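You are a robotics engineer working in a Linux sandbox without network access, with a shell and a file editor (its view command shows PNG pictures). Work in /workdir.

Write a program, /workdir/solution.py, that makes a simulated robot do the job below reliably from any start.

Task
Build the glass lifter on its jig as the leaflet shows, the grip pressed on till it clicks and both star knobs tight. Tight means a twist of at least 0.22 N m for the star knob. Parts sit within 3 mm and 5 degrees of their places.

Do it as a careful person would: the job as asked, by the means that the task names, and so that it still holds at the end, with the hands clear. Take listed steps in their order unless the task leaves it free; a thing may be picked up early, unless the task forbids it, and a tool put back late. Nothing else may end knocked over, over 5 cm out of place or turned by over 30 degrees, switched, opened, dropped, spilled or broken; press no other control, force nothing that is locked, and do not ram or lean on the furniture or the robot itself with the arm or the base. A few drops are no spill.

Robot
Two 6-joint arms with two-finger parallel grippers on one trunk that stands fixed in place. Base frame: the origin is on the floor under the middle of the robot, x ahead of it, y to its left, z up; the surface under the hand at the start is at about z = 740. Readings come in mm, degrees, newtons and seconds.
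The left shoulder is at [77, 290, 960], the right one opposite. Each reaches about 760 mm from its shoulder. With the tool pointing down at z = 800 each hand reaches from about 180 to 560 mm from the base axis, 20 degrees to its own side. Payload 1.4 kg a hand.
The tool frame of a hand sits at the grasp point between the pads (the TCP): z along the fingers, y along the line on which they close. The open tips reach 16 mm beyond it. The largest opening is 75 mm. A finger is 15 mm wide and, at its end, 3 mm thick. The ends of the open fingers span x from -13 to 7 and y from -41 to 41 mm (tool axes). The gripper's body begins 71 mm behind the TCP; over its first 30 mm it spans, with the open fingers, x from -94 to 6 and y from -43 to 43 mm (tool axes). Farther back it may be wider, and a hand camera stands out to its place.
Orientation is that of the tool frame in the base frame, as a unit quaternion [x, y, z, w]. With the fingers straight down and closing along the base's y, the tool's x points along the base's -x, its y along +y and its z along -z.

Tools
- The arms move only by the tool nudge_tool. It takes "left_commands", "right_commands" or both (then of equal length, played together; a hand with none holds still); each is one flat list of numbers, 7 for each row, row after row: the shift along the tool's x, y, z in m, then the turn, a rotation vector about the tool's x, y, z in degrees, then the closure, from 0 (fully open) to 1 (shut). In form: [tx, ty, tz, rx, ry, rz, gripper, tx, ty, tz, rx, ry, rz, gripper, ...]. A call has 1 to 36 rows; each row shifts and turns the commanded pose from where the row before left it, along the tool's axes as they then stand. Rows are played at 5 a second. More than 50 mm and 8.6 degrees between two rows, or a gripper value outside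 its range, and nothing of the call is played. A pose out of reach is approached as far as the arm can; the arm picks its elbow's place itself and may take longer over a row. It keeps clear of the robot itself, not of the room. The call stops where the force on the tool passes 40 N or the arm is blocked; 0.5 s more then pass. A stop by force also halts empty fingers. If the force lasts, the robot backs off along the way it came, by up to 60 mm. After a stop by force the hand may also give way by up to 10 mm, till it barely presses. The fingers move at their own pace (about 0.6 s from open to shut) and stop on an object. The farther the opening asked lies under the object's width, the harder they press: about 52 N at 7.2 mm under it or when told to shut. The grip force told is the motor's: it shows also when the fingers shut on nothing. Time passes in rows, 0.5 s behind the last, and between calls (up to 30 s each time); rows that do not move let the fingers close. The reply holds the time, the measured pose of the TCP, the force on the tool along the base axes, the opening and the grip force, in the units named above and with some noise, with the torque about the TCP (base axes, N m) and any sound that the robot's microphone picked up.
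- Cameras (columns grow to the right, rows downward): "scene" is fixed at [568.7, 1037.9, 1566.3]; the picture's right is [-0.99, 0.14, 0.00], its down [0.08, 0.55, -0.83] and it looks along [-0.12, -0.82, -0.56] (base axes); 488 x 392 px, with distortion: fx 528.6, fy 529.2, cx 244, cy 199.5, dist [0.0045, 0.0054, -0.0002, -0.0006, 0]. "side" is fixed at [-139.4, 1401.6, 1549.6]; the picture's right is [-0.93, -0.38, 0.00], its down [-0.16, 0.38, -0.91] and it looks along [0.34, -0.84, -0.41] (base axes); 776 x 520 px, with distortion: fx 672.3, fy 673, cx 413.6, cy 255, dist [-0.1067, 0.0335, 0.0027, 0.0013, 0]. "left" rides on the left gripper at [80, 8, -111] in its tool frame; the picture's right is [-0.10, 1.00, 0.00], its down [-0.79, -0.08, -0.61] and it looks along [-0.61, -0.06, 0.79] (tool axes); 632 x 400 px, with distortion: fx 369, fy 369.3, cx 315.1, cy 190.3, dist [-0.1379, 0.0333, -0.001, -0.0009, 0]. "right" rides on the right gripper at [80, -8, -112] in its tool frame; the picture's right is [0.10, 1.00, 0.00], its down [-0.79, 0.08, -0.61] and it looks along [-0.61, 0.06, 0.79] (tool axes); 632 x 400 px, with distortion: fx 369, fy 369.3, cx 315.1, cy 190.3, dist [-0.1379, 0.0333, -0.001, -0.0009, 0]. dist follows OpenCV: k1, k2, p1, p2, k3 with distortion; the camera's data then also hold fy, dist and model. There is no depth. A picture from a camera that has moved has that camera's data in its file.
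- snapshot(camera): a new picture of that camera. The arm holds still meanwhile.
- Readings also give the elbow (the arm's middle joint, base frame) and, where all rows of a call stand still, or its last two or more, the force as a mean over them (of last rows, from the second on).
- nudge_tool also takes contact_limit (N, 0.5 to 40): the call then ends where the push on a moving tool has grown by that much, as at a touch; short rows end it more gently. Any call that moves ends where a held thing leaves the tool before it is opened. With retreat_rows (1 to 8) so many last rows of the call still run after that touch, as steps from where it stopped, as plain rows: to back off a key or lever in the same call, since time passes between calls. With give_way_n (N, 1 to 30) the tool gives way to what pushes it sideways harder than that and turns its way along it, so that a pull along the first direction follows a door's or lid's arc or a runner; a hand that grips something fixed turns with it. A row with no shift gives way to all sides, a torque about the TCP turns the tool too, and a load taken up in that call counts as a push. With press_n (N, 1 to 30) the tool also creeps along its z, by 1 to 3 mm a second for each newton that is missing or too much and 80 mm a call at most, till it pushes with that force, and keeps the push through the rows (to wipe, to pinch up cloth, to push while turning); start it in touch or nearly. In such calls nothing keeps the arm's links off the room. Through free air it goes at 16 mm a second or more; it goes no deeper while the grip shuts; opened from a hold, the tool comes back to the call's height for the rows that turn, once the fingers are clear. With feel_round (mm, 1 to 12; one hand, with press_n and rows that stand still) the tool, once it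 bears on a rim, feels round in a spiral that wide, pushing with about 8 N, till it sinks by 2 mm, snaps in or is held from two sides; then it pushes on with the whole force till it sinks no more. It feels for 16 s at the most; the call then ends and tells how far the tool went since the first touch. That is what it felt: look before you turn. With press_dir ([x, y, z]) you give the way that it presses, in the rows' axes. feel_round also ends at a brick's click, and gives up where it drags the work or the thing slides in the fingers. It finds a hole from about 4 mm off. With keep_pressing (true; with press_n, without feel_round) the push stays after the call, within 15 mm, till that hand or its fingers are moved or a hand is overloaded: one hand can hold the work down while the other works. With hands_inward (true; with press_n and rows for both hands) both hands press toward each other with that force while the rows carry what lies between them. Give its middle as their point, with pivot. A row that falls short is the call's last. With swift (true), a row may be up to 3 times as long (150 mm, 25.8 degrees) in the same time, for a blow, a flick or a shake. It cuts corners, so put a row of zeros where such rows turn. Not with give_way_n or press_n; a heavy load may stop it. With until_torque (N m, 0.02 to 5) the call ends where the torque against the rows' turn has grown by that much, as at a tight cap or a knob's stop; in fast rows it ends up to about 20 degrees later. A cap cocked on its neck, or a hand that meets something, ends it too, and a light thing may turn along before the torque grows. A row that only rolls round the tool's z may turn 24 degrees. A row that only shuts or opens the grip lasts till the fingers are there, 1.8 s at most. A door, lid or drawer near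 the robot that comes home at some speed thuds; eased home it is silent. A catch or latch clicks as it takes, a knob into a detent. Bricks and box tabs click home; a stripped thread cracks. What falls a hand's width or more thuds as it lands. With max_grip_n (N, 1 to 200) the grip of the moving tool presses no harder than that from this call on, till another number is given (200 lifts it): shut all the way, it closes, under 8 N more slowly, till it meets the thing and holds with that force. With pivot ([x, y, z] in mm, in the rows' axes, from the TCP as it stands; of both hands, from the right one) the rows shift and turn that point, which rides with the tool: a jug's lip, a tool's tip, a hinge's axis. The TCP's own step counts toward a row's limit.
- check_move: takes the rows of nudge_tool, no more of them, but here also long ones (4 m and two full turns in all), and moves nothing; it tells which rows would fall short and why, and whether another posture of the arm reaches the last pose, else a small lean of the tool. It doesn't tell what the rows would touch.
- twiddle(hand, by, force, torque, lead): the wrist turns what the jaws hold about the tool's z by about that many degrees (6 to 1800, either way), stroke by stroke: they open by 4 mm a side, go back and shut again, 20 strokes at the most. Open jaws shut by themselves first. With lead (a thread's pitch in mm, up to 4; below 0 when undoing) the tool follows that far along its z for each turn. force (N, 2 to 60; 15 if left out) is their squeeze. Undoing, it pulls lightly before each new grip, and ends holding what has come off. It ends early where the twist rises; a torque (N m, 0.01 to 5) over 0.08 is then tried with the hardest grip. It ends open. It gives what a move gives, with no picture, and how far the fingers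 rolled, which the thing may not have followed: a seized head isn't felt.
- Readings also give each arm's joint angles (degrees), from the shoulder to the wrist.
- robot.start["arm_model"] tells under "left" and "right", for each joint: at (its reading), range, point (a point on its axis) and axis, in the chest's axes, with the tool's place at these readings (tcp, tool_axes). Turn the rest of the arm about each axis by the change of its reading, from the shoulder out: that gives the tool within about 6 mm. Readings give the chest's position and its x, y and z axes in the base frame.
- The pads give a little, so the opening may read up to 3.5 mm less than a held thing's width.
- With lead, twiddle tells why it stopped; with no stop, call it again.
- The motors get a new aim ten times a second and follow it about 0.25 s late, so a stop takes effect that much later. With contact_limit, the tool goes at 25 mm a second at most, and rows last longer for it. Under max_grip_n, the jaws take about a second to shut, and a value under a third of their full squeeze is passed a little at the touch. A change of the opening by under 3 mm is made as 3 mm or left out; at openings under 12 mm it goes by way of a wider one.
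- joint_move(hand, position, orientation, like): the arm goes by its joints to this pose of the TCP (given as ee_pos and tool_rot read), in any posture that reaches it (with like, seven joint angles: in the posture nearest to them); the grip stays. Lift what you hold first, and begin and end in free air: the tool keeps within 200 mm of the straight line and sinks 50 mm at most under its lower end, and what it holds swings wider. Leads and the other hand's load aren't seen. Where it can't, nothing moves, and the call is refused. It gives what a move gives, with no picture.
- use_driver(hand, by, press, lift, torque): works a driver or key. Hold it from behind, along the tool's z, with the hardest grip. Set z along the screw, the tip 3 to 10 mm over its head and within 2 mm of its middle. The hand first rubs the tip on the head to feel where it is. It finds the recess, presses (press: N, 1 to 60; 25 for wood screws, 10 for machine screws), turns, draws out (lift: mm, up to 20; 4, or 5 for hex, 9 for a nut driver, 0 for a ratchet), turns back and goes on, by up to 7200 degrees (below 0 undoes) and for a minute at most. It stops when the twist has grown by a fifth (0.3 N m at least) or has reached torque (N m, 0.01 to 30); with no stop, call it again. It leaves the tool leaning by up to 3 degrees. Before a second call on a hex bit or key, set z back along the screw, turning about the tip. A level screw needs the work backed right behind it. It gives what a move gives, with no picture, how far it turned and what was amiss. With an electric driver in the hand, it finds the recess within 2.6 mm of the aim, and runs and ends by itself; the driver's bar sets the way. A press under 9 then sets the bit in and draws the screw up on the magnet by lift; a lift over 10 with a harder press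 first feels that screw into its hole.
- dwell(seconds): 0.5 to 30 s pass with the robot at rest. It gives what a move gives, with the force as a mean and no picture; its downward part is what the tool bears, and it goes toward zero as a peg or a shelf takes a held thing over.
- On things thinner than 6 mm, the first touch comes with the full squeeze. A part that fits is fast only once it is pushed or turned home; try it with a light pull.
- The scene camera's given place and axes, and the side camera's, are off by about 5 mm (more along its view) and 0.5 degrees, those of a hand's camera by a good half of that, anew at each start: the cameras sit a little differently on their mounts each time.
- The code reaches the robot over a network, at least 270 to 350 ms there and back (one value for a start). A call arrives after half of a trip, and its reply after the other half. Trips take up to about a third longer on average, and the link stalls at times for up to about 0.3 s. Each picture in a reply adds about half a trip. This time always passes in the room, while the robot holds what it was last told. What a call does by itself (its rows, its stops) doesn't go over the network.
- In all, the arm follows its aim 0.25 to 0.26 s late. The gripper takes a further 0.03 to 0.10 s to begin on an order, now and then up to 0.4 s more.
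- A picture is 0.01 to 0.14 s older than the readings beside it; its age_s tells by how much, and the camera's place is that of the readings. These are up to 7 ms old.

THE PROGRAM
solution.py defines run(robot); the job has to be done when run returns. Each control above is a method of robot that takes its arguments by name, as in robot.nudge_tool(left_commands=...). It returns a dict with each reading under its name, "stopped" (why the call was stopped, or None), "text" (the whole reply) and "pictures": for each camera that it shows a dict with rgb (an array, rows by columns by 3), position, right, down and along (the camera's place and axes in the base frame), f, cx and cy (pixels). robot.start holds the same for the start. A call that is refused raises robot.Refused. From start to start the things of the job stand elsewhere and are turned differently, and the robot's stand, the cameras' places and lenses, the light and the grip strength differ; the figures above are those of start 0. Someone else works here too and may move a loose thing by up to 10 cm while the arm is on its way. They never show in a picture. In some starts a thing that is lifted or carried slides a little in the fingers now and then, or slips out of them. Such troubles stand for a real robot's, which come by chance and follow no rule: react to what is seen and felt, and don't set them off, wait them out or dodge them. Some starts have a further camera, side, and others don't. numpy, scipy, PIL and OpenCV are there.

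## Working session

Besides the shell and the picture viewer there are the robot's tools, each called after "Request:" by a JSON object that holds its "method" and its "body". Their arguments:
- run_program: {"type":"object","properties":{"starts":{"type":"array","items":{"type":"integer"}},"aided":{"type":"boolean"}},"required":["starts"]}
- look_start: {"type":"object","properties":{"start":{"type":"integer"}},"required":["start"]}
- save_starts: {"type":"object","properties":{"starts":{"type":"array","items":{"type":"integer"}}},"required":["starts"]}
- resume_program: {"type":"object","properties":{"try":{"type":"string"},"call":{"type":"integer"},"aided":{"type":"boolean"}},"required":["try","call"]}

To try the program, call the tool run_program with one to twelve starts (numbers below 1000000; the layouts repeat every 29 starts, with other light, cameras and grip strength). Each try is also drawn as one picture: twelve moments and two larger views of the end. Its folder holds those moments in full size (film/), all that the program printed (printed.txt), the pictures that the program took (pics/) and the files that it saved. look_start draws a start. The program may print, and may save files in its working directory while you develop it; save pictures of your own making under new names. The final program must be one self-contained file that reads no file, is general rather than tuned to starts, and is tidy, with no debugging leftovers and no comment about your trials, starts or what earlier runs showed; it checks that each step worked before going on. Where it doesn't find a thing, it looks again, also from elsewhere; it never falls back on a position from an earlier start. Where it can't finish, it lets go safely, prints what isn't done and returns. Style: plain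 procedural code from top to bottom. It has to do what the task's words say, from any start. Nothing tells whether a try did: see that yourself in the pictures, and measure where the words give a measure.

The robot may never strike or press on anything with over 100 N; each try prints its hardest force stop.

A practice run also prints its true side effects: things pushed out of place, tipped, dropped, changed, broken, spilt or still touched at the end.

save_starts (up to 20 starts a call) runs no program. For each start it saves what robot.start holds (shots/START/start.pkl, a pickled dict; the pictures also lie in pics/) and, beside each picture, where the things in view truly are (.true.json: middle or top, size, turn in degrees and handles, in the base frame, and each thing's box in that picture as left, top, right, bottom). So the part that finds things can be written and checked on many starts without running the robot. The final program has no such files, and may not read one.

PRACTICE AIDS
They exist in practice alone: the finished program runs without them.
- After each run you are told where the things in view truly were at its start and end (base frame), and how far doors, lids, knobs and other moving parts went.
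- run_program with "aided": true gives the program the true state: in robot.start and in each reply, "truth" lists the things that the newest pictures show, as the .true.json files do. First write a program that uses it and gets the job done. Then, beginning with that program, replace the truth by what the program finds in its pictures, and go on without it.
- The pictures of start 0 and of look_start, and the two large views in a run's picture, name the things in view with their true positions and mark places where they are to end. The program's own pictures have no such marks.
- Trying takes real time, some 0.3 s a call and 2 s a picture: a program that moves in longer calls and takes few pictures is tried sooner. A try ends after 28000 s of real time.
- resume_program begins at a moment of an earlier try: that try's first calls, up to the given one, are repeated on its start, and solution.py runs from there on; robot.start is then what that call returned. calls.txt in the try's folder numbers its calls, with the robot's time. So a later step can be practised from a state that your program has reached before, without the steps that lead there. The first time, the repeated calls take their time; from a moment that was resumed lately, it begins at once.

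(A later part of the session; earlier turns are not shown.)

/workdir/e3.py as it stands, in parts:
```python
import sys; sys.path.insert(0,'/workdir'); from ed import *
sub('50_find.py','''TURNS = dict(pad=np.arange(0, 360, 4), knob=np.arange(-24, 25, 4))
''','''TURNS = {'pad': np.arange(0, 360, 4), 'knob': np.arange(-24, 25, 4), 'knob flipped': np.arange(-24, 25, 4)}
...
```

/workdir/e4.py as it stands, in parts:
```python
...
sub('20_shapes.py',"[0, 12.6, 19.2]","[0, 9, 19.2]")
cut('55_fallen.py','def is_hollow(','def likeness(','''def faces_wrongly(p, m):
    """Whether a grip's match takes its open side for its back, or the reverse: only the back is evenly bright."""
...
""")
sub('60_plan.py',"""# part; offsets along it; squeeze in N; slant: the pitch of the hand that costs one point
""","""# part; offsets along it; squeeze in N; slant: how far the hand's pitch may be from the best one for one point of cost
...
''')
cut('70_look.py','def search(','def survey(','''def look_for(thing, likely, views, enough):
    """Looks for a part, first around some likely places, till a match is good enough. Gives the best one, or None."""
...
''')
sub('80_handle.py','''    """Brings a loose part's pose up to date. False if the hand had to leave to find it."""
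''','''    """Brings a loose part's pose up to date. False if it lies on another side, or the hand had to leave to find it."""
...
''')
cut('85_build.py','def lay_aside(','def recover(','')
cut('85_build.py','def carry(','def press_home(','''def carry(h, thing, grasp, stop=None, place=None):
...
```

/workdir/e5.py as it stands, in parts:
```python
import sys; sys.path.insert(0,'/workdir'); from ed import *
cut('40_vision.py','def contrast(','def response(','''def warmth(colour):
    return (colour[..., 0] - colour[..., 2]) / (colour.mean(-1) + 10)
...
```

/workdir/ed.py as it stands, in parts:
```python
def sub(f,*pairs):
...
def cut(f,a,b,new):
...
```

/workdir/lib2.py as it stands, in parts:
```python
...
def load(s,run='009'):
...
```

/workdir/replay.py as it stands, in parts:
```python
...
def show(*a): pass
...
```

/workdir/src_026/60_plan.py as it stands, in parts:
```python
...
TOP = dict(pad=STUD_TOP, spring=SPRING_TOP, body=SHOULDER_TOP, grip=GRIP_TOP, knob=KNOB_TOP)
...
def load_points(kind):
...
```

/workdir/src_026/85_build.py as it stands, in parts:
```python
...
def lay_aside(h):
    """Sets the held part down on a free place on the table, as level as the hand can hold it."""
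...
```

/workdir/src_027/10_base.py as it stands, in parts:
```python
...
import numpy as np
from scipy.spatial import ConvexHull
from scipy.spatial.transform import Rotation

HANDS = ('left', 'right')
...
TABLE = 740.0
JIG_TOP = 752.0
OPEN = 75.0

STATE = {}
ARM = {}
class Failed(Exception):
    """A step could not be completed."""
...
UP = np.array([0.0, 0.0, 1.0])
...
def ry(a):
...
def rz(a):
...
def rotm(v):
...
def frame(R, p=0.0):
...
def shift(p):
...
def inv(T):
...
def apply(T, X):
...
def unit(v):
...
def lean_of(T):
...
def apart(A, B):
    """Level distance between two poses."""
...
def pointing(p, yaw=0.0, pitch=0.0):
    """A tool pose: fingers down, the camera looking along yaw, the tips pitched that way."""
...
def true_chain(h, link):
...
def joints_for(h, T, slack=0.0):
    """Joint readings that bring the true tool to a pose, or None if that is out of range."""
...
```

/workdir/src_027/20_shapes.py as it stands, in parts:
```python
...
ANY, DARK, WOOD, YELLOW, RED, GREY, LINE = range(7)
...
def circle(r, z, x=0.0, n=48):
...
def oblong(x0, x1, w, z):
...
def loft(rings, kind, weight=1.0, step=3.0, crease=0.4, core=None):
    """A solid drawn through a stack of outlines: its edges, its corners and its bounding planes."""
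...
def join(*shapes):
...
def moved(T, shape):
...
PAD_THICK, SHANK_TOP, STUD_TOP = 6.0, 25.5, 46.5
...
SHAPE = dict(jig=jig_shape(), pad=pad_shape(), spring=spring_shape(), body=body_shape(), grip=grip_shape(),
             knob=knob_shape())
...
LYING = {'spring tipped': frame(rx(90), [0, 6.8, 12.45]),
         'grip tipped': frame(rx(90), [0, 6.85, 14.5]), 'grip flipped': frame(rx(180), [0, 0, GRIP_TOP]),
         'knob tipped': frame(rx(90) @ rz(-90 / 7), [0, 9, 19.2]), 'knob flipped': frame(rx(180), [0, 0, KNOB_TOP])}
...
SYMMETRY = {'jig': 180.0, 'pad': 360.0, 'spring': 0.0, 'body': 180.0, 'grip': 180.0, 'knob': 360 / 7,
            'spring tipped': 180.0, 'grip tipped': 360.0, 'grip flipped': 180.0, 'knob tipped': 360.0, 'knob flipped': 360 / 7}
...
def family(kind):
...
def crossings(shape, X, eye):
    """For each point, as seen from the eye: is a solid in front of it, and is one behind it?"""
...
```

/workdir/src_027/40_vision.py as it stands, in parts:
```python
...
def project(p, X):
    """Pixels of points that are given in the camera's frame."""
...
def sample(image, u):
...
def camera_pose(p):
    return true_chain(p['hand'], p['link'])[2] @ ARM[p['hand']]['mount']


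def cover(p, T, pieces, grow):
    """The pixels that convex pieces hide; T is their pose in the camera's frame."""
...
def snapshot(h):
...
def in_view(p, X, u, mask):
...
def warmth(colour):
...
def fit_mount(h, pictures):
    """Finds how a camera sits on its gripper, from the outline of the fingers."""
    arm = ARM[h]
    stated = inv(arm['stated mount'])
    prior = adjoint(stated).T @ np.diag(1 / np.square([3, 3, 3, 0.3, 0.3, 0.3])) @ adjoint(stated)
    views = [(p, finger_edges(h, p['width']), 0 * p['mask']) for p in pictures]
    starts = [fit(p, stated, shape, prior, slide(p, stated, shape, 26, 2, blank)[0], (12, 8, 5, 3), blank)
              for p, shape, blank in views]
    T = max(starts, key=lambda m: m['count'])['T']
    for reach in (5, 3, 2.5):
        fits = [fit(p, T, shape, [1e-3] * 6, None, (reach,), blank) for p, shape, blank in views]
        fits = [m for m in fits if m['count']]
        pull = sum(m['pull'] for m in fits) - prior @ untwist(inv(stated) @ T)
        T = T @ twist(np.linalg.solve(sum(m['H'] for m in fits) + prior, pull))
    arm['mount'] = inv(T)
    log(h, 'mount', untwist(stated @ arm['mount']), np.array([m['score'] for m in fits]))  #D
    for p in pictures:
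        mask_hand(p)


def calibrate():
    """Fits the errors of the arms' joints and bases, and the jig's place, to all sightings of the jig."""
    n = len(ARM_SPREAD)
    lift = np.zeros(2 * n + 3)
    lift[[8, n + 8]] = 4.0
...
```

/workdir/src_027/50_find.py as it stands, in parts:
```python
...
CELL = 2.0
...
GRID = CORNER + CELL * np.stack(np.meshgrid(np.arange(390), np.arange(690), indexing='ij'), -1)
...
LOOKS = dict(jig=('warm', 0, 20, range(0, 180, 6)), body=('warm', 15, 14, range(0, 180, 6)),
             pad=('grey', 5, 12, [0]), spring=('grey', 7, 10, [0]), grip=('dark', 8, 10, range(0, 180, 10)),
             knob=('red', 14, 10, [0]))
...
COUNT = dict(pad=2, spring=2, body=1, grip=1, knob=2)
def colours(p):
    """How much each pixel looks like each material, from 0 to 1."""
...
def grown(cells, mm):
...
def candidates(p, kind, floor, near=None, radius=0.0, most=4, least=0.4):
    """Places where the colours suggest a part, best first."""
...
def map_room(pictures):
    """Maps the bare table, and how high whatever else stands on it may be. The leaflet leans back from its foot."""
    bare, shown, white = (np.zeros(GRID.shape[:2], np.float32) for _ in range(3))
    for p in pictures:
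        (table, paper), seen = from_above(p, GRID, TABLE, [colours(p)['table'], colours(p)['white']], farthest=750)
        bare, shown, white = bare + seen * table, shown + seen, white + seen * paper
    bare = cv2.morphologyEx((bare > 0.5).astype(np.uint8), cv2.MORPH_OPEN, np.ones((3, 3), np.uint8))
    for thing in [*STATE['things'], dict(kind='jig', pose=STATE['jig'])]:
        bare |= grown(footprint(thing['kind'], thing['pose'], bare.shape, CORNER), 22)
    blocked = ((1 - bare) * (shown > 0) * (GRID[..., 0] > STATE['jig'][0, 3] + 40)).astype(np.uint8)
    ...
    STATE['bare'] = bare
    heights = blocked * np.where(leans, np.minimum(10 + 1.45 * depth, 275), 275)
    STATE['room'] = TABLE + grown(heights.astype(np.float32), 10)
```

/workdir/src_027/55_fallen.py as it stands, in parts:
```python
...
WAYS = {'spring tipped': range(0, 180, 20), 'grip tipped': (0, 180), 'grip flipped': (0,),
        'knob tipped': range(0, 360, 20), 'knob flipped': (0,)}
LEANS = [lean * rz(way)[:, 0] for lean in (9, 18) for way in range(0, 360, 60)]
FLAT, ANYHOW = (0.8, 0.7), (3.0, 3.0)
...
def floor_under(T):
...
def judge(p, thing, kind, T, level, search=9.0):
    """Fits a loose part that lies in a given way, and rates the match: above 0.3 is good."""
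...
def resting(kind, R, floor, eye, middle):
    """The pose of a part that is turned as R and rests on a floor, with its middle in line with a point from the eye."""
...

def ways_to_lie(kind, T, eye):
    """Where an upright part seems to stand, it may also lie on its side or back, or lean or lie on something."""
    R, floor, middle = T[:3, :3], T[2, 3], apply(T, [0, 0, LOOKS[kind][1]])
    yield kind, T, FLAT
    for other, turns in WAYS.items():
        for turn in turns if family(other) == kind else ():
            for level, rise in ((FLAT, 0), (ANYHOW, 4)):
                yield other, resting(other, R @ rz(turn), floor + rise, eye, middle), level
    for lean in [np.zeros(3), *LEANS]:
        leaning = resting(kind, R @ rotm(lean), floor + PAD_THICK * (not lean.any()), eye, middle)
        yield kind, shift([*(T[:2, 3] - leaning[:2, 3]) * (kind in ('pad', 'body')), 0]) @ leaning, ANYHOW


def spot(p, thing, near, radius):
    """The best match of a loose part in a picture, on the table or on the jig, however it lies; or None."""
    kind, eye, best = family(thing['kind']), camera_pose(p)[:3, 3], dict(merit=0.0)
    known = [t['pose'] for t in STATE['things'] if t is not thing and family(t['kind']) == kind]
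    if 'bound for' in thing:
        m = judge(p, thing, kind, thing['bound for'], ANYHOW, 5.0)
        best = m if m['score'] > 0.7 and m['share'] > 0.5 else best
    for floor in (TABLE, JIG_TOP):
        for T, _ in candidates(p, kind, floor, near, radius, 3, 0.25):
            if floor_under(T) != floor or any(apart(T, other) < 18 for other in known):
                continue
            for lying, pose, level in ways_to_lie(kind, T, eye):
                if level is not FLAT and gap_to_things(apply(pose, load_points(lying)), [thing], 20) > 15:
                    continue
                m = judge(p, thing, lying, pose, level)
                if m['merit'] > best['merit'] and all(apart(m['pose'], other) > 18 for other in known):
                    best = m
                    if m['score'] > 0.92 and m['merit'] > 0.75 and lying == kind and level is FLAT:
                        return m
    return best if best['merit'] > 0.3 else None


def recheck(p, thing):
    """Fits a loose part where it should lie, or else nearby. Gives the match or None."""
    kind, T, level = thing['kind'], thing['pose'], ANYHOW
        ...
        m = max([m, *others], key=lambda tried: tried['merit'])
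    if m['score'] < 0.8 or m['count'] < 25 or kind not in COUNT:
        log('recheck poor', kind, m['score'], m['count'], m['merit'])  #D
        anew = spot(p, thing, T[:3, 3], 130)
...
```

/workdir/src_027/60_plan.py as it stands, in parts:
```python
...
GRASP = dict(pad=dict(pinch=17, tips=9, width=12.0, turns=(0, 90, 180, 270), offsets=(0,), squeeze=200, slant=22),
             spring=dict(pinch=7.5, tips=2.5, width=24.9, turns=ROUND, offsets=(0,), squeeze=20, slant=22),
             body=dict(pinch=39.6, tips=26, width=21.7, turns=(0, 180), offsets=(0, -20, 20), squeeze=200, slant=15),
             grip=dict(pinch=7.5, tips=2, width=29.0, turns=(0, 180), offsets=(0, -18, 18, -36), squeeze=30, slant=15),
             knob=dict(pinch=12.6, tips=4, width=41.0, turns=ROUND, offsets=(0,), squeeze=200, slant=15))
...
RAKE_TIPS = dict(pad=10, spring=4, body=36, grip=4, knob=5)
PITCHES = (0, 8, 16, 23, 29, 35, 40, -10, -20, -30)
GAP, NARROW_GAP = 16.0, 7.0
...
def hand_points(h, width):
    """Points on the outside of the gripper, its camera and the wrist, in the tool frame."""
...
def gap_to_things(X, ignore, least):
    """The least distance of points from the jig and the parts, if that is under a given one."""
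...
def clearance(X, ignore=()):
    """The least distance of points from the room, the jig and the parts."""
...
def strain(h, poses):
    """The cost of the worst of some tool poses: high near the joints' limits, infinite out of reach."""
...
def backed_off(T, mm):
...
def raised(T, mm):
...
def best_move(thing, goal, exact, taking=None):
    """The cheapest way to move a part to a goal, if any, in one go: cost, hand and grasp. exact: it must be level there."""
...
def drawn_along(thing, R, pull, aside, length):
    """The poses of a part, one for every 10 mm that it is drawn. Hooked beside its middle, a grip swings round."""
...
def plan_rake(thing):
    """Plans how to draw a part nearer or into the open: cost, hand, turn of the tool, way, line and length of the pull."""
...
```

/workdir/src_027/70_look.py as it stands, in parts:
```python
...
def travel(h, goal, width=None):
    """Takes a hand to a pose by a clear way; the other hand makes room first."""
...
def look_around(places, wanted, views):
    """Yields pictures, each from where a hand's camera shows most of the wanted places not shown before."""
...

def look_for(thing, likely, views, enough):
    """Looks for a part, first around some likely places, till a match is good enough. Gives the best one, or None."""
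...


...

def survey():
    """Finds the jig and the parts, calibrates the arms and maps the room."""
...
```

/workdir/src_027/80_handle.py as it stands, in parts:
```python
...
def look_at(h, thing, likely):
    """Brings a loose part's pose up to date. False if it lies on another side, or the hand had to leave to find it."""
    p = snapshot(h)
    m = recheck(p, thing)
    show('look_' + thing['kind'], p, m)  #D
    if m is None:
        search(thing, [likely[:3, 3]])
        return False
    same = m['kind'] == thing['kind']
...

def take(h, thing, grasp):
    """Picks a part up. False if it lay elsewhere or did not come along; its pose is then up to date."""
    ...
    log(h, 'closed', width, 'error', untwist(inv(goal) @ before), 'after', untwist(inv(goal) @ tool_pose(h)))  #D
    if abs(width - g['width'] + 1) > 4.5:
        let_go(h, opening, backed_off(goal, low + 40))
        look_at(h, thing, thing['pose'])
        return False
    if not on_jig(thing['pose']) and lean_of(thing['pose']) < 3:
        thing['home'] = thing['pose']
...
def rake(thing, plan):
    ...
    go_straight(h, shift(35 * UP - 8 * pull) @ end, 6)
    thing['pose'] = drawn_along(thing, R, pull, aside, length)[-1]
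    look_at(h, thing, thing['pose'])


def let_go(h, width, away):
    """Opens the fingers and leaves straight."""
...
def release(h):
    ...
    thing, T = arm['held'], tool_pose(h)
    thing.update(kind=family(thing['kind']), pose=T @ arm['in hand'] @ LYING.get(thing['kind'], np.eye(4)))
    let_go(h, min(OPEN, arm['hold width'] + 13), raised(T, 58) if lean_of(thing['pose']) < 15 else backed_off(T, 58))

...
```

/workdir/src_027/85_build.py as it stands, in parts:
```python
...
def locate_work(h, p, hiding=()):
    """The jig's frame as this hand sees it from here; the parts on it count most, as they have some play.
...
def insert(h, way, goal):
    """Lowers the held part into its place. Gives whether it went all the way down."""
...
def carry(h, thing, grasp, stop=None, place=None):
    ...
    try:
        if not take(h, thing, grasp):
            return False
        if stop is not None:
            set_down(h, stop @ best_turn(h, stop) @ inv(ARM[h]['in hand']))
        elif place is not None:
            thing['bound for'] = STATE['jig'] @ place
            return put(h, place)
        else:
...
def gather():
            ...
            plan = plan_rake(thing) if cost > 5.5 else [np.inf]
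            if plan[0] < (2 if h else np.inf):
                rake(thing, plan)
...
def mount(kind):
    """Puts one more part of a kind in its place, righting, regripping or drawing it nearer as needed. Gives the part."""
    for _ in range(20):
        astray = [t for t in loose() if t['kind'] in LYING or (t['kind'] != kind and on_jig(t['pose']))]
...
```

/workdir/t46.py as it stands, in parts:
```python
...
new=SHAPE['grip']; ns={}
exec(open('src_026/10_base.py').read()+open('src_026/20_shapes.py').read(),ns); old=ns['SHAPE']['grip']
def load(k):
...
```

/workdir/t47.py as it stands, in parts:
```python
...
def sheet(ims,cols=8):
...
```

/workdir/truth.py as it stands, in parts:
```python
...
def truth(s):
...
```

View /workdir/tmp/m.png

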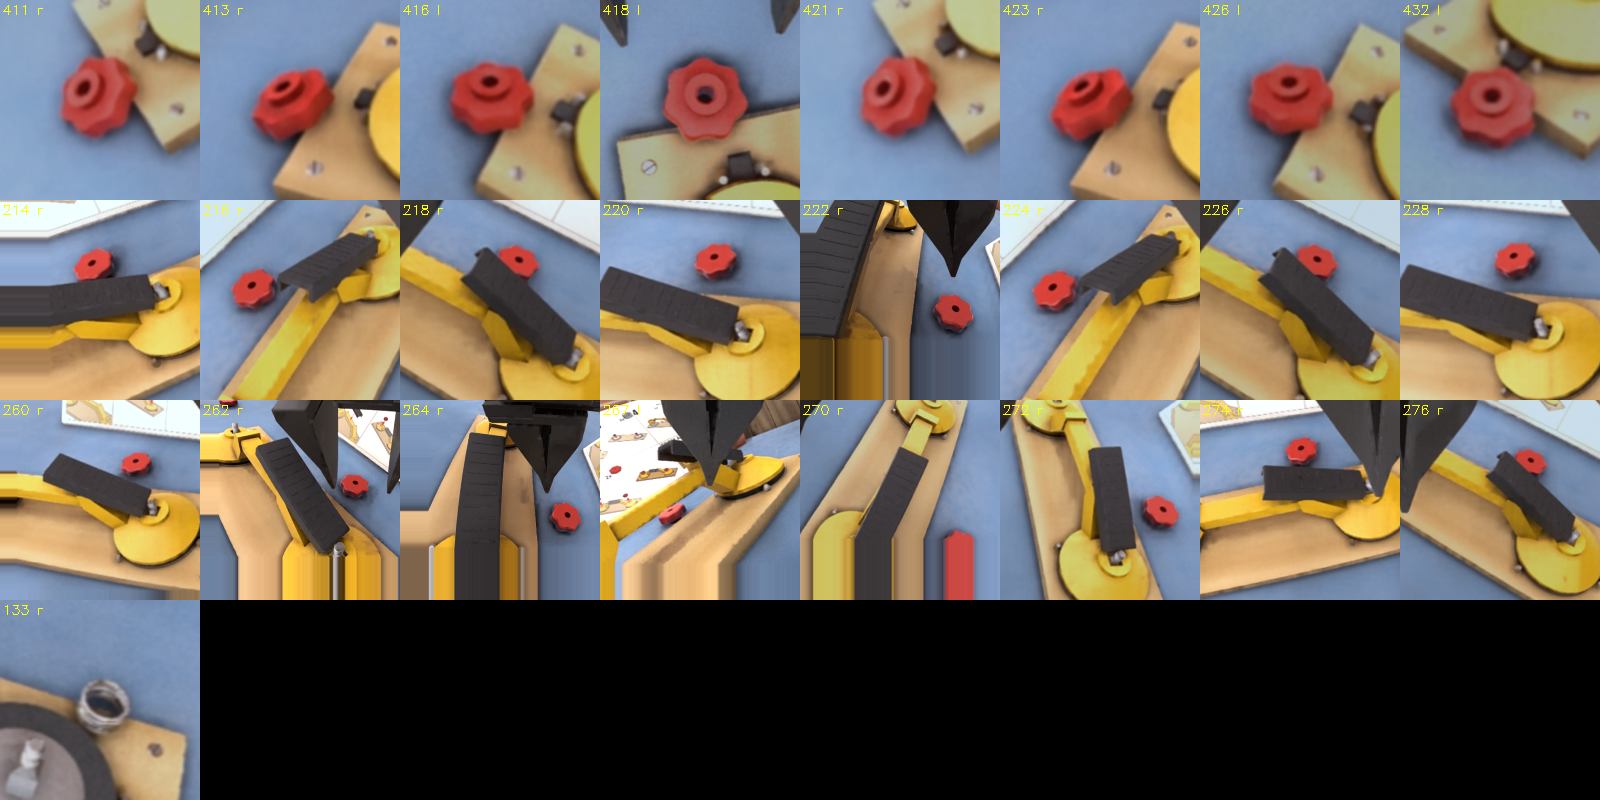

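```bash
cd /workdir && cat > src/57_stray.py <<'E'

# ------------------------------------------------------------------ finding a small part that has fallen among others

AREA = dict(spring=560.0, grip=2700.0, knob=1150.0)
GRAIN = 2.5


def stray_colour(p, thing):
    """Where a picture shows a part's colour, and where it cannot tell. On a pad, a spring shows by its bright wire."""
    kind, camera = family(thing['kind']), inv(camera_pose(p))

    def covered(kinds, grow, pieces=slice(None)):
        others = [t for t in STATE['things'] if t is not thing and family(t['kind']) in kinds]
        return np.any([0 * p['mask'], *(cover(p, camera @ t['pose'], SHAPE[t['kind']]['corners'][pieces], grow) for t in others)], 0)

    def disc(n):
        return cv2.getStructuringElement(cv2.MORPH_ELLIPSE, (n, n))

    own = colours(p)[LOOKS[kind][0]]
    if kind == 'knob':
        unsure = covered(['knob'], 5)
    elif kind == 'grip':
        unsure = covered(['pad'], 4, slice(2)) & ~covered(['body'], 0)
    else:
        light = np.log(p['image'].mean(2) + 20)
        wire = (cv2.morphologyEx(light, cv2.MORPH_TOPHAT, disc(7)) > 0.13) & (warmth(p['image']) < 0.25)
        unsure = covered(['spring', 'grip'], 6) | covered(['pad'], 4, slice(2, None))
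        own = np.where(covered(['pad'], 3), wire, own)
    own = ((own > 0.5) & ~unsure & (p['mask'] == 0)).astype(np.uint8)
    own = cv2.morphologyEx(own, cv2.MORPH_CLOSE, disc(21 if kind == 'spring' else 5))
    return cv2.morphologyEx(own, cv2.MORPH_OPEN, disc(9)), unsure | (p['mask'] > 0)


def blobs(p, thing):
    """Places above the table at which a picture shows a patch of a small part's colour and of about its size."""
    places = GRID.reshape(-1, 2)
    count, labels = cv2.connectedComponents(stray_colour(p, thing)[0])
    X = apply(inv(camera_pose(p)), np.c_[places, np.full(len(places), JIG_TOP + 5)])
    u = project(p, X)
    ok = in_view(p, X, u, p['mask']) & (np.linalg.norm(X, axis=1) < 560)
    places, label = places[ok], labels[tuple(u[ok, ::-1].round().astype(int).T)]
    in_the_open, found = (STATE['bare'] * (STATE['room'] <= TABLE)).ravel()[ok], []
    for k in range(1, count):
        size = (label == k).sum() * CELL ** 2 / AREA[family(thing['kind'])]
        if 0.3 < size < 3.5 and in_the_open[label == k].mean() > 0.7:
            found.append((abs(np.log(size / 1.2)), np.r_[places[label == k].mean(0), JIG_TOP + 5]))
    return [place for _, place in sorted(found, key=lambda blob: blob[0])]


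def carve(views, thing, near):
    """The points around a place that pictures from several sides all show as the part; None if they are too few."""
    span = np.arange(-100, 100, GRAIN)
    X = np.stack(np.meshgrid(near[0] + span, near[1] + span, np.arange(TABLE + 1, TABLE + 90, GRAIN), indexing='ij'), -1)
    size, X, votes = X.shape[:3], X.reshape(-1, 3), []
    for p, camera in views:
        own, unsure = stray_colour(p, thing)
        Y = apply(inv(camera), X)
        u = project(p, Y)
        ok = in_view(p, Y, u, unsure)
        votes.append(ok * (2 * sample(cv2.dilate(own, np.ones((3, 3), np.uint8)), u.reshape(size[0], -1, 2)).ravel().astype(int) - 1))
    votes = np.array(votes)
    kept = np.flatnonzero((votes > 0).sum(0) > 1)
    others = join(*(moved(t['pose'], SHAPE[t['kind']]) for t in [*STATE['things'], dict(kind='jig', pose=STATE['jig'])]
                    if t is not thing and apart(t['pose'], shift(near)) < 330))
    votes = np.array([vote[kept] * ~crossings(others, X[kept], camera[:3, 3])[0] for vote, (_, camera) in zip(votes, views)])
    solid = np.zeros(len(X), bool)
    solid[kept] = ((votes > 0).sum(0) >= max(2, 0.55 * len(views))) & (votes >= 0).all(0)
    labels = ndimage.label(solid.reshape(size))[0].ravel()
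    if not labels.any():
        return None
    points = X[labels == np.bincount(labels)[1:].argmax() + 1]
    return points if len(points) * GRAIN ** 3 > 3 * AREA[family(thing['kind'])] else None
E
python - <<'E'
import sys; sys.path.insert(0,'/workdir')
from ed import *
sub('10_base.py',"from scipy.spatial import ConvexHull\n","from scipy import ndimage\nfrom scipy.spatial import ConvexHull\n")
E
cat lib2.py; cat > t55.py <<'E'
exec(open('t54.py').read().split("if __name__")[0])
def log(*a): pass
def stray(run,kind,lo,hi,truth,n=4,draws=3):
    S,A=pickle.load(open(f'runs/{run}/cp_survey.pkl','rb'))
    K=[k for k in pickle.load(open(f'runs/{run}/kept.pkl','rb')) if lo<=k['call']<=hi and k['name'].startswith('search')]
    STATE.update(S); views=[]; ims=[]; things=K[0]['things']
    th=min([t for t in things if family(t['kind'])==kind and 'mounted' not in t],key=lambda t:'bound for' not in t)
    for k in K:
        h,p=load(k); STATE.update(room=S['room'],things=things); ARM[h]['held']=None
        t0=time.time(); b=blobs(p,th); print(run,k['call'],[x.round().tolist() for x in b],round(time.time()-t0,2))
        X=apply(inv(camera_pose(p)),np.array([truth],float))
        if in_view(p,X,project(p,X),p['mask'])[0] and len(views)<n:
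            views.append((p,STATE['jig']@inv(locate_work(h,p))@camera_pose(p)))
    t0=time.time(); P=carve(views,th,np.array(truth,float)); 
    print('  carve',len(views),None if P is None else (len(P)*GRAIN**3/AREA[kind],P.mean(0).round(1),P.min(0),P.max(0)),round(time.time()-t0,1))
    for p,cam in views:
        own,uns=stray_colour(p,th); im=np.clip(p['image']*1.15,0,255).astype(np.uint8)[...,::-1].copy(); im[uns]//=2
        X=apply(inv(cam),np.array([truth],float)); u=project(p,X); r=int((90 if kind=='grip' else 50)*369/X[0,2])
        im=cv2.resize(im,None,fx=3,fy=3,interpolation=cv2.INTER_CUBIC)
        cv2.drawContours(im,cv2.findContours(cv2.resize(own,None,fx=3,fy=3,interpolation=0),cv2.RETR_LIST,cv2.CHAIN_APPROX_NONE)[0],-1,(0,255,0),1)
        if P is not None: cv2.polylines(im,[cv2.convexHull((project(p,apply(inv(cam),P))*3+1).astype(np.int32))],True,(255,0,255),1)
        ims.append(cv2.rotate(cv2.resize(cv2.getRectSubPix(im,(6*r,6*r),tuple(3*u[0])),(200,200),interpolation=cv2.INTER_AREA),cv2.ROTATE_180))
    return ims+[np.zeros((200,200,3),np.uint8)]*(4-len(ims))
if __name__=='__main__':
    sheet(stray('027_start95','knob',404,416,(446,119,755))+stray('027_start106','grip',205,220,(550,-120,800))+stray('027_start97','spring',122,132,(428,-218,766))+stray('027_start103','spring',160,170,(470,-235,766))+stray('027_start102','spring',128,140,(507,-280,760)),8)
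E
python build.py m_e.py; rm -f tmp/m.png; python t55.py
```

```text
exec(open('lib.py').read())
from truth import truth
import os
LOGF.append(open('tmp/log.txt','w'))
def load(s,run='009'):
    P,A=pickle.load(open(f'runs/{run}_start{s}/survey.pkl','rb')); ARM.update(A); STATE.clear(); STATE.update(sightings=[])
    return [fat(p) for p in P]
NAME=dict(pad='suction pad',spring='coil spring',body='lifter body',grip='handle grip',knob='star knob')
def tparts(s,kind):
    out=[]
    for t in truth(s%29):
        if t['name']==NAME[kind]:
            c=np.array(t['centre'][:2]); 
            if kind=='pad': c=c-6.5*rz(t['yaw'])[:2,0]
            out.append((c,t['yaw']))
    return out
def loadcal(s):
    P,A,S=pickle.load(open(f'tmp/cal{s}.pkl','rb')); ARM.update(A); STATE.clear(); STATE.update(S); return [fat(p) for p in P]Traceback (most recent call last):
  File "/workdir/t55.py", line 1, in <module>
    exec(open('t54.py').read().split("if __name__")[0])
    ~~~~^^^^^^^^^^^^^^^^^^^^^^^^^^^^^^^^^^^^^^^^^^^^^^^
  File "<string>", line 1
    exec(open('t47.py').read().split("
                                     ^
SyntaxError: unterminated string literal (detected at line 1)
```

View /workdir/tmp/m.png

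```text
The path /workdir/tmp/m.png does not exist. Please provide a valid path.
```

```bash
cd /workdir && sed -i '1s/.*/exec(open("t47.py").read().split("if __name__")[0])/' t55.py && python t55.py
```

```text
027_start95 408 [[432.0, 125.0, 757.0]] 0.07
027_start95 411 [[445.0, 116.0, 757.0]] 0.07
027_start95 413 [[442.0, 120.0, 757.0]] 0.08
027_start95 416 [[444.0, 123.0, 757.0]] 0.07
  carve 3 (38.00271739130435, array([439.5, 117.2, 761.6]), array([401. , 101.5, 741. ]), array([481. , 139. , 803.5])) 0.3
027_start106 214 [[597.0, -131.0, 757.0]] 0.08
027_start106 216 [[592.0, -178.0, 757.0]] 0.06
027_start106 218 [[601.0, -146.0, 757.0]] 0.06
027_start106 220 [[584.0, -92.0, 757.0]] 0.06
  carve 4 (40.2662037037037, array([ 552.3, -152.6,  804. ]), array([ 517.5, -197.5,  753.5]), array([ 600. , -100. ,  828.5])) 2.0
027_start97 125 [[443.0, -245.0, 757.0], [499.0, -267.0, 757.0], [391.0, -263.0, 757.0]] 0.1
027_start97 127 [[433.0, -218.0, 757.0], [497.0, -271.0, 757.0], [392.0, -274.0, 757.0]] 0.1
027_start97 129 [[397.0, 93.0, 757.0], [436.0, -227.0, 757.0], [393.0, -271.0, 757.0], [374.0, 54.0, 757.0], [439.0, 121.0, 757.0], [498.0, -272.0, 757.0]] 0.1
027_start97 131 [[438.0, -229.0, 757.0], [394.0, -265.0, 757.0], [498.0, -266.0, 757.0]] 0.1
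  carve 4 (22.684151785714285, array([ 428.4, -222. ,  770. ]), array([ 413. , -235.5,  758.5]), array([ 448. , -210.5,  793.5])) 0.7
027_start103 163 [[474.0, -230.0, 757.0], [424.0, -263.0, 757.0]] 0.1
027_start103 165 [[260.0, -452.0, 757.0]] 0.11
027_start103 167 [[538.0, -260.0, 757.0]] 0.1
027_start103 169 [[473.0, -233.0, 757.0], [346.0, -86.0, 757.0], [433.0, 102.0, 757.0], [435.0, -266.0, 757.0], [538.0, -266.0, 757.0], [541.0, -178.0, 757.0], [540.0, 24.0, 757.0], [348.0, -194.0, 757.0], [537.0, 106.0, 757.0]] 0.11
  carve 2 (30.217633928571427, array([ 463.5, -236.5,  771.7]), array([ 447.5, -247.5,  753.5]), array([ 487.5, -222.5,  803.5])) 0.2
027_start102 133 [[507.0, -283.0, 757.0], [455.0, 49.0, 757.0], [397.0, 48.0, 757.0], [500.0, 48.0, 757.0], [498.0, -319.0, 757.0]] 0.11
  carve 1 None 0.1
```

View /workdir/tmp/m.png

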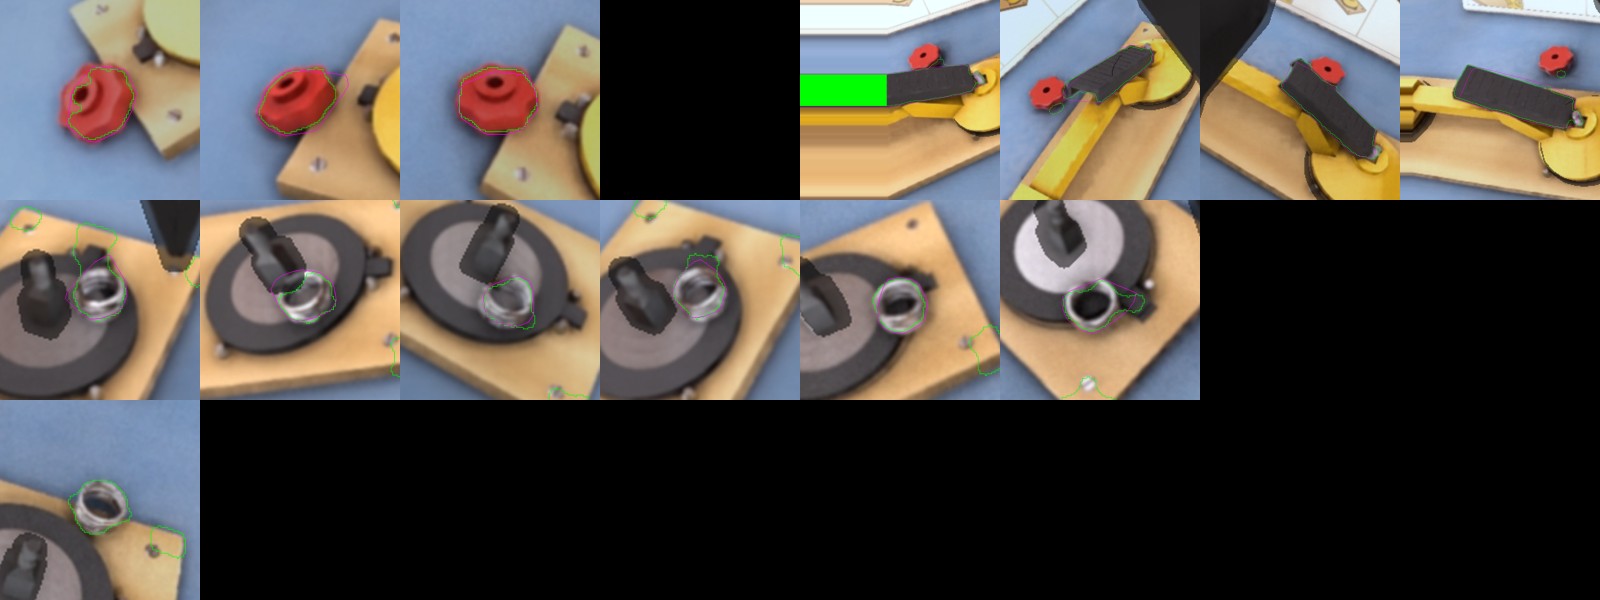

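```bash
cd /workdir && python - <<'E'
import sys; sys.path.insert(0,'/workdir')
from ed import *
# floor tolerance, steeper pitches
sub('50_find.py',"STATE['room'] = TABLE + grown(heights.astype(np.float32), 10)","STATE['room'] = TABLE - LEVEL_DOUBT + grown(heights.astype(np.float32), 10)")
sub('10_base.py',"JIG_TOP = 752.0\n","JIG_TOP = 752.0\nLEVEL_DOUBT = 3.0\n")
sub('60_plan.py',"""    for thing in [*STATE['things'], dict(kind='jig', pose=STATE['jig'])]:
        if any(thing""","""    for thing in [*STATE['things'], dict(kind='jig', pose=raised(STATE['jig'], 1 - LEVEL_DOUBT))]:
        if any(thing""",
"PITCHES = (0, 8, 16, 23, 29, 35, 40, -10, -20, -30)","PITCHES = (0, 8, 16, 23, 29, 35, 40, 44, 48, -10, -20, -30)",
"offsets=(0, -18, 18, -36), squeeze=30","offsets=(0, -18, 18, -38), squeeze=30")
sub('85_build.py',"if plan[0] < (2 if h else np.inf):","if plan[0] < (-0.5 if h else np.inf):")
sub('40_vision.py',"""    return true_chain(p['hand'], p['link'])[2] @ ARM[p['hand']]['mount']""","""    return p['camera'] if 'camera' in p else true_chain(p['hand'], p['link'])[2] @ ARM[p['hand']]['mount']""")
# spot: small parts only flat on the open table
cut('55_fallen.py',"def ways_to_lie","def recheck",'''def ways_to_lie(kind, T, eye):
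    """Where a part seems to stand upright, a small one may also lie on its side or back, and a big one may lean."""
    R, floor, middle = T[:3, :3], T[2, 3], apply(T, [0, 0, LOOKS[kind][1]])
    yield kind, T, FLAT
    for other, turns in WAYS.items():
        for turn in turns if family(other) == kind else ():
            yield other, resting(other, R @ rz(turn), floor, eye, middle), FLAT
    for lean in [] if kind in AREA else [np.zeros(3), *LEANS]:
        leaning = resting(kind, R @ rotm(lean), floor + PAD_THICK * (not lean.any()), eye, middle)
        yield kind, shift([*(T[:2, 3] - leaning[:2, 3]), 0]) @ leaning, ANYHOW


def spot(p, thing, near, radius):
    """The best match of a loose part in a picture, or None. A small part must lie in the open, or in its own place."""
    kind, eye, best = family(thing['kind']), camera_pose(p)[:3, 3], dict(merit=0.0)
    known = [t['pose'] for t in STATE['things'] if t is not thing and family(t['kind']) == kind]
    if 'bound for' in thing:
        m = judge(p, thing, kind, thing['bound for'], ANYHOW, 5.0)
        best = m if m['score'] > 0.7 and m['share'] > 0.5 and apart(m['pose'], thing['bound for']) < 9 else best
    for floor in (TABLE,) if kind in AREA else (TABLE, JIG_TOP):
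        for T, _ in candidates(p, kind, floor, near, radius, 3, 0.25):
            if floor_under(T) != floor or any(apart(T, other) < 18 for other in known):
                continue
            for lying, pose, level in ways_to_lie(kind, T, eye):
                if level is not FLAT and gap_to_things(apply(pose, load_points(lying)), [thing], 20) > 15:
                    continue
                m = judge(p, thing, lying, pose, level)
                if m['merit'] <= best['merit'] or any(apart(m['pose'], other) < 18 for other in known):
                    continue
                if kind not in AREA or gap_to_things(apply(m['pose'], load_points(lying)), [thing], 3) > 1:
                    best = m
                    if m['score'] > 0.92 and m['merit'] > 0.75 and lying == kind and level is FLAT:
                        return m
    return best if best['merit'] > (0.45 if kind in AREA else 0.3) else None


''')
sub('55_fallen.py',"""    if m['score'] < 0.8 or m['count'] < 25 or kind not in COUNT:
        log(""","""    if thing.pop('tumbled', False) or m['score'] < 0.8 or m['count'] < 25 or kind not in COUNT:
        log(""")
sub('57_stray.py',"""    own = colours(p)[LOOKS[kind][0]]
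""","""    own = cv2.morphologyEx(colours(p)[LOOKS[kind][0]], cv2.MORPH_OPEN, disc(4))
""",
"""def carve(views, thing, near):""","""def carve(pictures, thing, near):""",
"""    for p, camera in views:
        own, unsure = stray_colour(p, thing)
        Y = apply(inv(camera), X)
        u = project(p, Y)
        ok = in_view(p, Y, u, unsure)
        votes.append(ok * (2 * sample(cv2.dilate(own, np.ones((3, 3), np.uint8)), u.reshape(size[0], -1, 2)).ravel().astype(int) - 1))
    votes = np.array(votes)
    kept = np.flatnonzero((votes > 0).sum(0) > 1)
""","""    for p in pictures:
        own, unsure = stray_colour(p, thing)
        Y = apply(inv(camera_pose(p)), X)
        u = project(p, Y)
        shows = sample(cv2.dilate(own, np.ones((3, 3), np.uint8)), u.reshape(size[0], -1, 2)).ravel()
        votes.append(in_view(p, Y, u, unsure) * (2.0 * shows - 1))
    kept = np.flatnonzero((np.array(votes) > 0).sum(0) > 1)
""",
"""    votes = np.array([vote[kept] * ~crossings(others, X[kept], camera[:3, 3])[0] for vote, (_, camera) in zip(votes, views)])
""","""    votes = np.array([v[kept] * ~crossings(others, X[kept], camera_pose(p)[:3, 3])[0] for v, p in zip(votes, pictures)])
""","0.55 * len(views)","0.55 * len(pictures)",
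"""    return points if len(points) * GRAIN ** 3 > 3 * AREA[family(thing['kind'])] else None
""","""    return points if len(points) * GRAIN ** 3 > 7 * AREA[family(thing['kind'])] else None


def note_bulk(thing, points):
    \"\"\"Makes a kind of its own for a part of which only the bulk is known, to be pinched as low as there is room.\"\"\"
    own = family(thing['kind'])
    kind, middle, R = own + ' stray', np.median(points, 0), np.eye(3)
    radius = np.linalg.norm(load_points(own) - [0, 0, TOP[own] / 2], axis=1).max() + 2
    for _ in range(5):
        middle = points[np.linalg.norm(points - middle, axis=1) < radius].mean(0)
    X = points[np.linalg.norm(points - middle, axis=1) < radius] - middle
    if own == 'grip':
        x, y, z = np.linalg.svd(X, full_matrices=False)[2][0]
        R = rz(np.degrees(np.arctan2(y, x))) @ ry(-np.degrees(np.arcsin(z)))
    low, high = np.percentile(X @ R, [2, 98], axis=0)
    half = (high - low) / 2 + 1
    ring = oblong(-half[0], half[0], half[1], 0) if own == 'grip' else circle(half[:2].max(), 0, n=12)
    SHAPE[kind], LYING[kind], SYMMETRY[kind] = loft([ring, ring + 2 * half * UP], ANY), np.eye(4), 360.0
    TOP[kind], pose = 2 * half[2], frame(R, middle + R @ ((low + high) / 2 - half * UP))
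    thing.update({'kind': kind, 'pose': pose, 'by jig': inv(STATE['jig']) @ pose})
    for under in (9, 7, 5, 3, 1, -1):
        GRASP[kind] = dict(GRASP[own], pinch=half[2] + max(0, 5 - under), tips=half[2] - under,
                           width=min(2 * ring[:, 1].max(), OPEN - GAP), squeeze=20)
        cost, h, grasp = best_move(thing, None, True)
        if cost < 8 and clearance(apply(pose @ grasp, hand_points(h, GRASP[kind]['width'] - 9)), [thing]) > 1:
            break
    log('bulk', kind, middle, half, len(points) * GRAIN ** 3 / AREA[own], under, cost, h)  #D
""")
cut('70_look.py',"def look_for","def survey",'''def look_for(thing, likely, views):
    """Yields pictures taken in search of a part, first around some likely places, each with its best match or None."""
    places = GRID[5::10, 5::10].reshape(-1, 2)
    off = np.linalg.norm(places[:, None] - np.array(likely)[None, :, :2], axis=2).min(1)
    inside = (STATE['room'][5::10, 5::10].ravel() <= TABLE) & (places[:, 0] < 800) & (np.abs(places[:, 1] + 100) < 620)
    for p in look_around(places, inside * (0.004 + np.exp(-(off / 110) ** 4)), views):
        m = spot(p, thing, None, 0.0)
        show('search', p, m)  #D
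        m and log('spotted', m['kind'], m['pose'][:3, 3], lean_of(m['pose']), m['score'], m['merit'])  #D
        yield p, m


def examine(thing, place):
    """Looks at a place from four sides. Gives whether a small part shows there, and if so notes its bulk."""
    options, taken, pictures = [], [], []
    others = join(SHAPE['knob'], *(moved(t['pose'], SHAPE[t['kind']]) for t in STATE['things'] if t is not thing))
    around = place + circle(15, 8, n=8)
    for h, turn, pitch, side in itertools.product(HANDS, range(0, 360, 20), (-25, 0, 20), (-80, 80)):
        T = pointing([*place[:2], TABLE + 25], turn, pitch) @ shift([45, side, -130])
        if strain(h, [T]) < 3 and clearance(apply(T, hand_points(h, 0)), [thing]) > 20:
            eye = apply(T, ARM[h]['mount'][:3, 3])
            options.append((h, T, unit(eye - place), crossings(others, around, eye)[0].mean() + strain(h, [T]) / 15))
    while options and len(pictures) < 4:
        spread = [min((np.linalg.norm(o[2] - way) for way in taken), default=o[2][2]) - o[3] for o in options]
        h, T, way, _ = options.pop(int(np.argmax(spread)))
        travel(h, T, 0.0)
        p = snapshot(h)
        p['camera'] = STATE['jig'] @ inv(locate_work(h, p)) @ camera_pose(p)
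        show('examine', p)  #D
        taken.append(way)
        pictures.append(p)
    points = carve(pictures, thing, place) if len(pictures) > 1 else None
    log('examined', place, np.round(taken, 1).tolist(), points is not None)  #D
    if points is not None:
        note_bulk(thing, points)
    return points is not None


def search(thing, likely):
    """Finds a part that is not where it was. A small one that does not lie plainly in the open is examined closely."""
    kind, found, examined = family(thing['kind']), [], []
    for p, m in look_for(thing, likely, 12):
        found += [m] if m else []
        if m and m['merit'] > (0.7 if kind in AREA else 0.45):
            break
        for place in blobs(p, thing)[:2] if kind in AREA else ():
            if all(np.linalg.norm(place - other) > 40 for other in examined):
                examined.append(place)
                if examine(thing, place):
                    return
    if not found:
        raise Failed('a %s cannot be found' % kind)
    m = max(found, key=lambda tried: tried['merit'])
    if m['merit'] < 0.7:
        found += [again for _, again in look_for(thing, [m['pose'][:3, 3]], 2) if again]
        m = max(found, key=lambda tried: tried['merit'])
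    thing.update(kind=m['kind'], pose=m['pose'])


''')
sub('80_handle.py',"""    p = snapshot(h)
    m = recheck(p, thing)
""","""    p = snapshot(h)
    if 'stray' in thing['kind']:
        thing['pose'] = locate_work(h, p) @ thing['by jig']
        return True
    m = recheck(p, thing)
""",
"""    if abs(width - g['width'] + 1) > 4.5:
        let_go(h, opening, backed_off(goal, low + 40))
        look_at(h, thing, thing['pose'])
        return False
""","""    if (width < 6 if 'stray' in kind else abs(width - g['width'] + 1) > 4.5):
        let_go(h, opening, backed_off(goal, low + 40))
        look_again(h, thing)
        return False
""",
"""    thing['pose'] = drawn_along(thing, R, pull, aside, length)[-1]
    look_at(h, thing, thing['pose'])
""","""    thing['pose'] = drawn_along(thing, R, pull, aside, length)[-1]
    look_again(h, thing)
""",
"""def take(h, thing, grasp):""","""def look_again(h, thing):
    \"\"\"Finds a part after the fingers have touched it.\"\"\"
    if 'stray' in thing['kind']:
        search(thing, [thing['pose'][:3, 3]])
    else:
        look_at(h, thing, thing['pose'])


def take(h, thing, grasp):""",
"""    thing.update(kind=family(thing['kind']), pose=T @ arm['in hand'] @ LYING.get(thing['kind'], np.eye(4)))
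""","""    thing.update(kind=family(thing['kind']), pose=T @ arm['in hand'] @ LYING.get(thing['kind'], np.eye(4)),
                 tumbled=thing['kind'] in LYING)
""")
sub('85_build.py',"""    try:
        if not take(h, thing, grasp):
            return False
""","""    try:
        if not take(h, thing, grasp):
            thing['misses'] = thing.get('misses', 0) + 1
            if thing['misses'] % 5 == 0 and family(thing['kind']) in AREA:
                examine(thing, thing['pose'][:3, 3])
            return False
""")
E
grep -n "'pose'\]" src/57_stray.py src/70_look.py | head -20; python build.py m_e.py
```

```text
src/57_stray.py:14:        return np.any([0 * p['mask'], *(cover(p, camera @ t['pose'], SHAPE[t['kind']]['corners'][pieces], grow) for t in others)], 0)
src/57_stray.py:62:    others = join(*(moved(t['pose'], SHAPE[t['kind']]) for t in [*STATE['things'], dict(kind='jig', pose=STATE['jig'])]
src/57_stray.py:63:                    if t is not thing and apart(t['pose'], shift(near)) < 330))
src/70_look.py:78:        m and log('spotted', m['kind'], m['pose'][:3, 3], lean_of(m['pose']), m['score'], m['merit'])  #D
src/70_look.py:85:    others = join(SHAPE['knob'], *(moved(t['pose'], SHAPE[t['kind']]) for t in STATE['things'] if t is not thing))
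src/70_look.py:124:        found += [again for _, again in look_for(thing, [m['pose'][:3, 3]], 2) if again]
src/70_look.py:126:    thing.update(kind=m['kind'], pose=m['pose'])
```

```bash
cd /workdir && python - <<'E'
import sys; sys.path.insert(0,'/workdir')
from ed import *
sub('57_stray.py',"""def carve(pictures""","""def surroundings(thing, near):
    \"\"\"The jig and the other parts around a place, as one shape in the world frame.\"\"\"
    others = [t for t in STATE['things'] if t is not thing and apart(t['pose'], shift(near)) < 330]
    return join(moved(STATE['jig'], SHAPE['jig']), *(moved(t['pose'], SHAPE[t['kind']]) for t in others))


def carve(pictures""",
"""    others = join(*(moved(t['pose'], SHAPE[t['kind']]) for t in [*STATE['things'], dict(kind='jig', pose=STATE['jig'])]
                    if t is not thing and apart(t['pose'], shift(near)) < 330))
""","""    others = surroundings(thing, near)
""")
sub('70_look.py',"""    others = join(SHAPE['knob'], *(moved(t['pose'], SHAPE[t['kind']]) for t in STATE['things'] if t is not thing))
    around = place + circle(15, 8, n=8)
""","""    others, around = surroundings(thing, place), place + circle(15, 8, n=8)
""")
sub('85_build.py',"for _ in range(20):","for _ in range(24):")
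E
cat > t56.py <<'E'
exec(open("t47.py").read().split("if __name__")[0])
def log(*a):
    if a[0] in('bulk','examined') or a[1]=='lay aside': print('   ',*a)
def stray(run,kind,lo,hi,truth):
    S,A=pickle.load(open(f'runs/{run}/cp_survey.pkl','rb')); ARM.update(A)
    K=[k for k in pickle.load(open(f'runs/{run}/kept.pkl','rb')) if lo<=k['call']<=hi and k['name'].startswith('search')]
    STATE.update(S); P=[]; things=K[0]['things']
    th=min([t for t in things if family(t['kind'])==kind and 'mounted' not in t],key=lambda t:'bound for' not in t)
    for k in K:
        h,p=load(k); STATE.update(room=S['room']-3,things=things); ARM[h]['held']=None
        t0=time.time(); m=spot(p,th,None,0); print(run,k['call'],m and (m['kind'],m['pose'][:3,3].round(),round(m['merit'],2)),[x.round().tolist() for x in blobs(p,th)],round(time.time()-t0,1))
        X=apply(inv(camera_pose(p)),np.array([truth],float))
        if in_view(p,X,project(p,X),p['mask'])[0]: P.append(p)
    it=itertools.cycle(P)
    globals().update(travel=lambda *a:None,snapshot=lambda h:dict(next(it)),set_down=lambda h,T:print('    down',T[:3,3].round(),round(180-lean_of(T))))
    t0=time.time(); ok=examine(th,np.array([*truth[:2],757.]))
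    if ok:
        c,h,g=best_move(th,None,True); print('    ',c,h,h and ((th['pose']@g)[:3,3].round(),round(180-lean_of(th['pose']@g))),GRASP[th['kind']]['width'],round(time.time()-t0,1))
        if h:
            ARM[h].update({'held':th,'in hand':inv(g),'link':joints_for(h,th['pose']@g),'width':30}); lay_aside(h); print(round(time.time()-t0,1))
        print('    rake',plan_rake(th)[0])
stray('027_start95','knob',404,416,(446,119,755));stray('027_start106','grip',205,220,(550,-120,800));stray('027_start97','spring',122,132,(428,-218,766));stray('027_start103','spring',160,170,(470,-235,766));stray('027_start102','spring',128,140,(507,-280,760))
E
python build.py m_e.py; python t56.py
```

```text
027_start95 408 None [[433.0, 126.0, 757.0]] 1.1
027_start95 411 None [[446.0, 117.0, 757.0]] 1.4
027_start95 413 None [[442.0, 121.0, 757.0]] 1.5
027_start95 416 None [[444.0, 123.0, 757.0]] 1.2
    examined [446. 119. 757.] [[-0.3, 0.1, 1.0], [0.1, -0.7, 0.7], [0.2, 0.7, 0.7], [-0.6, -0.5, 0.6]] True
    bulk knob stray [441.9  118.94 758.42] [19.75 17.25 19.75] 38.817934782608695 9 0.5541223311143715 left
     0.5541223311143715 left (array([442., 122., 768.]), 8) 38.1540701384182 5.6
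    left lay aside knob stray 7.999999999999981 [0.0, 0.0, 0.0]
    down [448. 316. 768.] 8
6.2
    rake -10.126171215700818
027_start106 214 None [[598.0, -130.0, 757.0]] 0.8
027_start106 216 None [[592.0, -179.0, 757.0]] 0.7
027_start106 218 None [[600.0, -145.0, 757.0]] 0.7
027_start106 220 None [[585.0, -90.0, 757.0]] 0.7
    examined [ 550. -120.  757.] [[-0.7, -0.0, 0.7], [-0.7, 0.3, 0.7], [-0.1, -0.7, 0.7], [-0.7, 0.2, 0.7]] True
    bulk grip stray [ 551.76 -152.7   804.96] [42.13 31.65 25.16] 40.07523148148148 -1 inf None
     inf None None 59.0 4.1
    rake -2.3770270775084037
027_start97 125 None [[435.0, -232.0, 757.0]] 0.8
027_start97 127 None [[433.0, -218.0, 757.0]] 0.7
027_start97 129 None [[436.0, -227.0, 757.0]] 0.5
027_start97 131 None [[438.0, -229.0, 757.0]] 0.9
    examined [ 428. -218.  757.] [[-0.3, -0.1, 1.0], [-0.1, 0.7, 0.7], [0.4, -0.6, 0.7], [-0.3, -0.7, 0.7]] True
    bulk spring stray [ 428.48 -222.28  768.61] [13.5  12.25 12.25] 22.293526785714285 -1 0.04372739412632721 right
     0.04372739412632721 right (array([ 427., -222.,  787.]), 0) 26.079997309804845 8.6
    right lay aside spring stray 0.0 [0.0, 0.0, 0.0]
    down [ 336. -284.  769.] 0
8.9
    rake -19.598872234134713
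027_start103 163 None [[475.0, -229.0, 757.0]] 1.0
027_start103 165 None [] 1.0
027_start103 167 None [] 0.7
027_start103 169 None [[473.0, -232.0, 757.0], [345.0, -85.0, 757.0], [346.0, -192.0, 757.0]] 0.5
    examined [ 470. -235.  757.] [[-0.3, 0.0, 1.0], [0.2, -0.7, 0.7], [-0.1, 0.7, 0.7], [-0.5, -0.5, 0.7]] True
    bulk spring stray [ 464.29 -235.39  768.77] [13.5 11.  13.5] 30.106026785714285 9 0.18385118970375944 right
     0.18385118970375944 right (array([ 464., -235.,  776.]), 0) 26.079997309804845 3.1
    right lay aside spring stray 0.0 [0.0, 0.0, 0.0]
    down [ 449. -334.  760.] 0
3.5
    rake -13.597965646126791
027_start102 133 None [[507.0, -282.0, 757.0]] 0.7
    examined [ 507. -280.  757.] [[-0.2, -0.1, 1.0], [-0.1, 0.7, 0.7], [-0.1, -0.7, 0.7], [-0.7, 0.2, 0.7]] True
    bulk spring stray [ 582.  -262.5  806. ] [13.5 13.5 13.5] 394.02901785714283 9 0.5808339247934335 right
     0.5808339247934335 right (array([ 579., -262.,  814.]), 16) 26.079997309804845 3.1
    right lay aside spring stray 15.999999999999995 [0.1, 0.0, 0.0]
    down [ 578. -263.  762.] 16
3.8
    rake -3.0279673251336687
```

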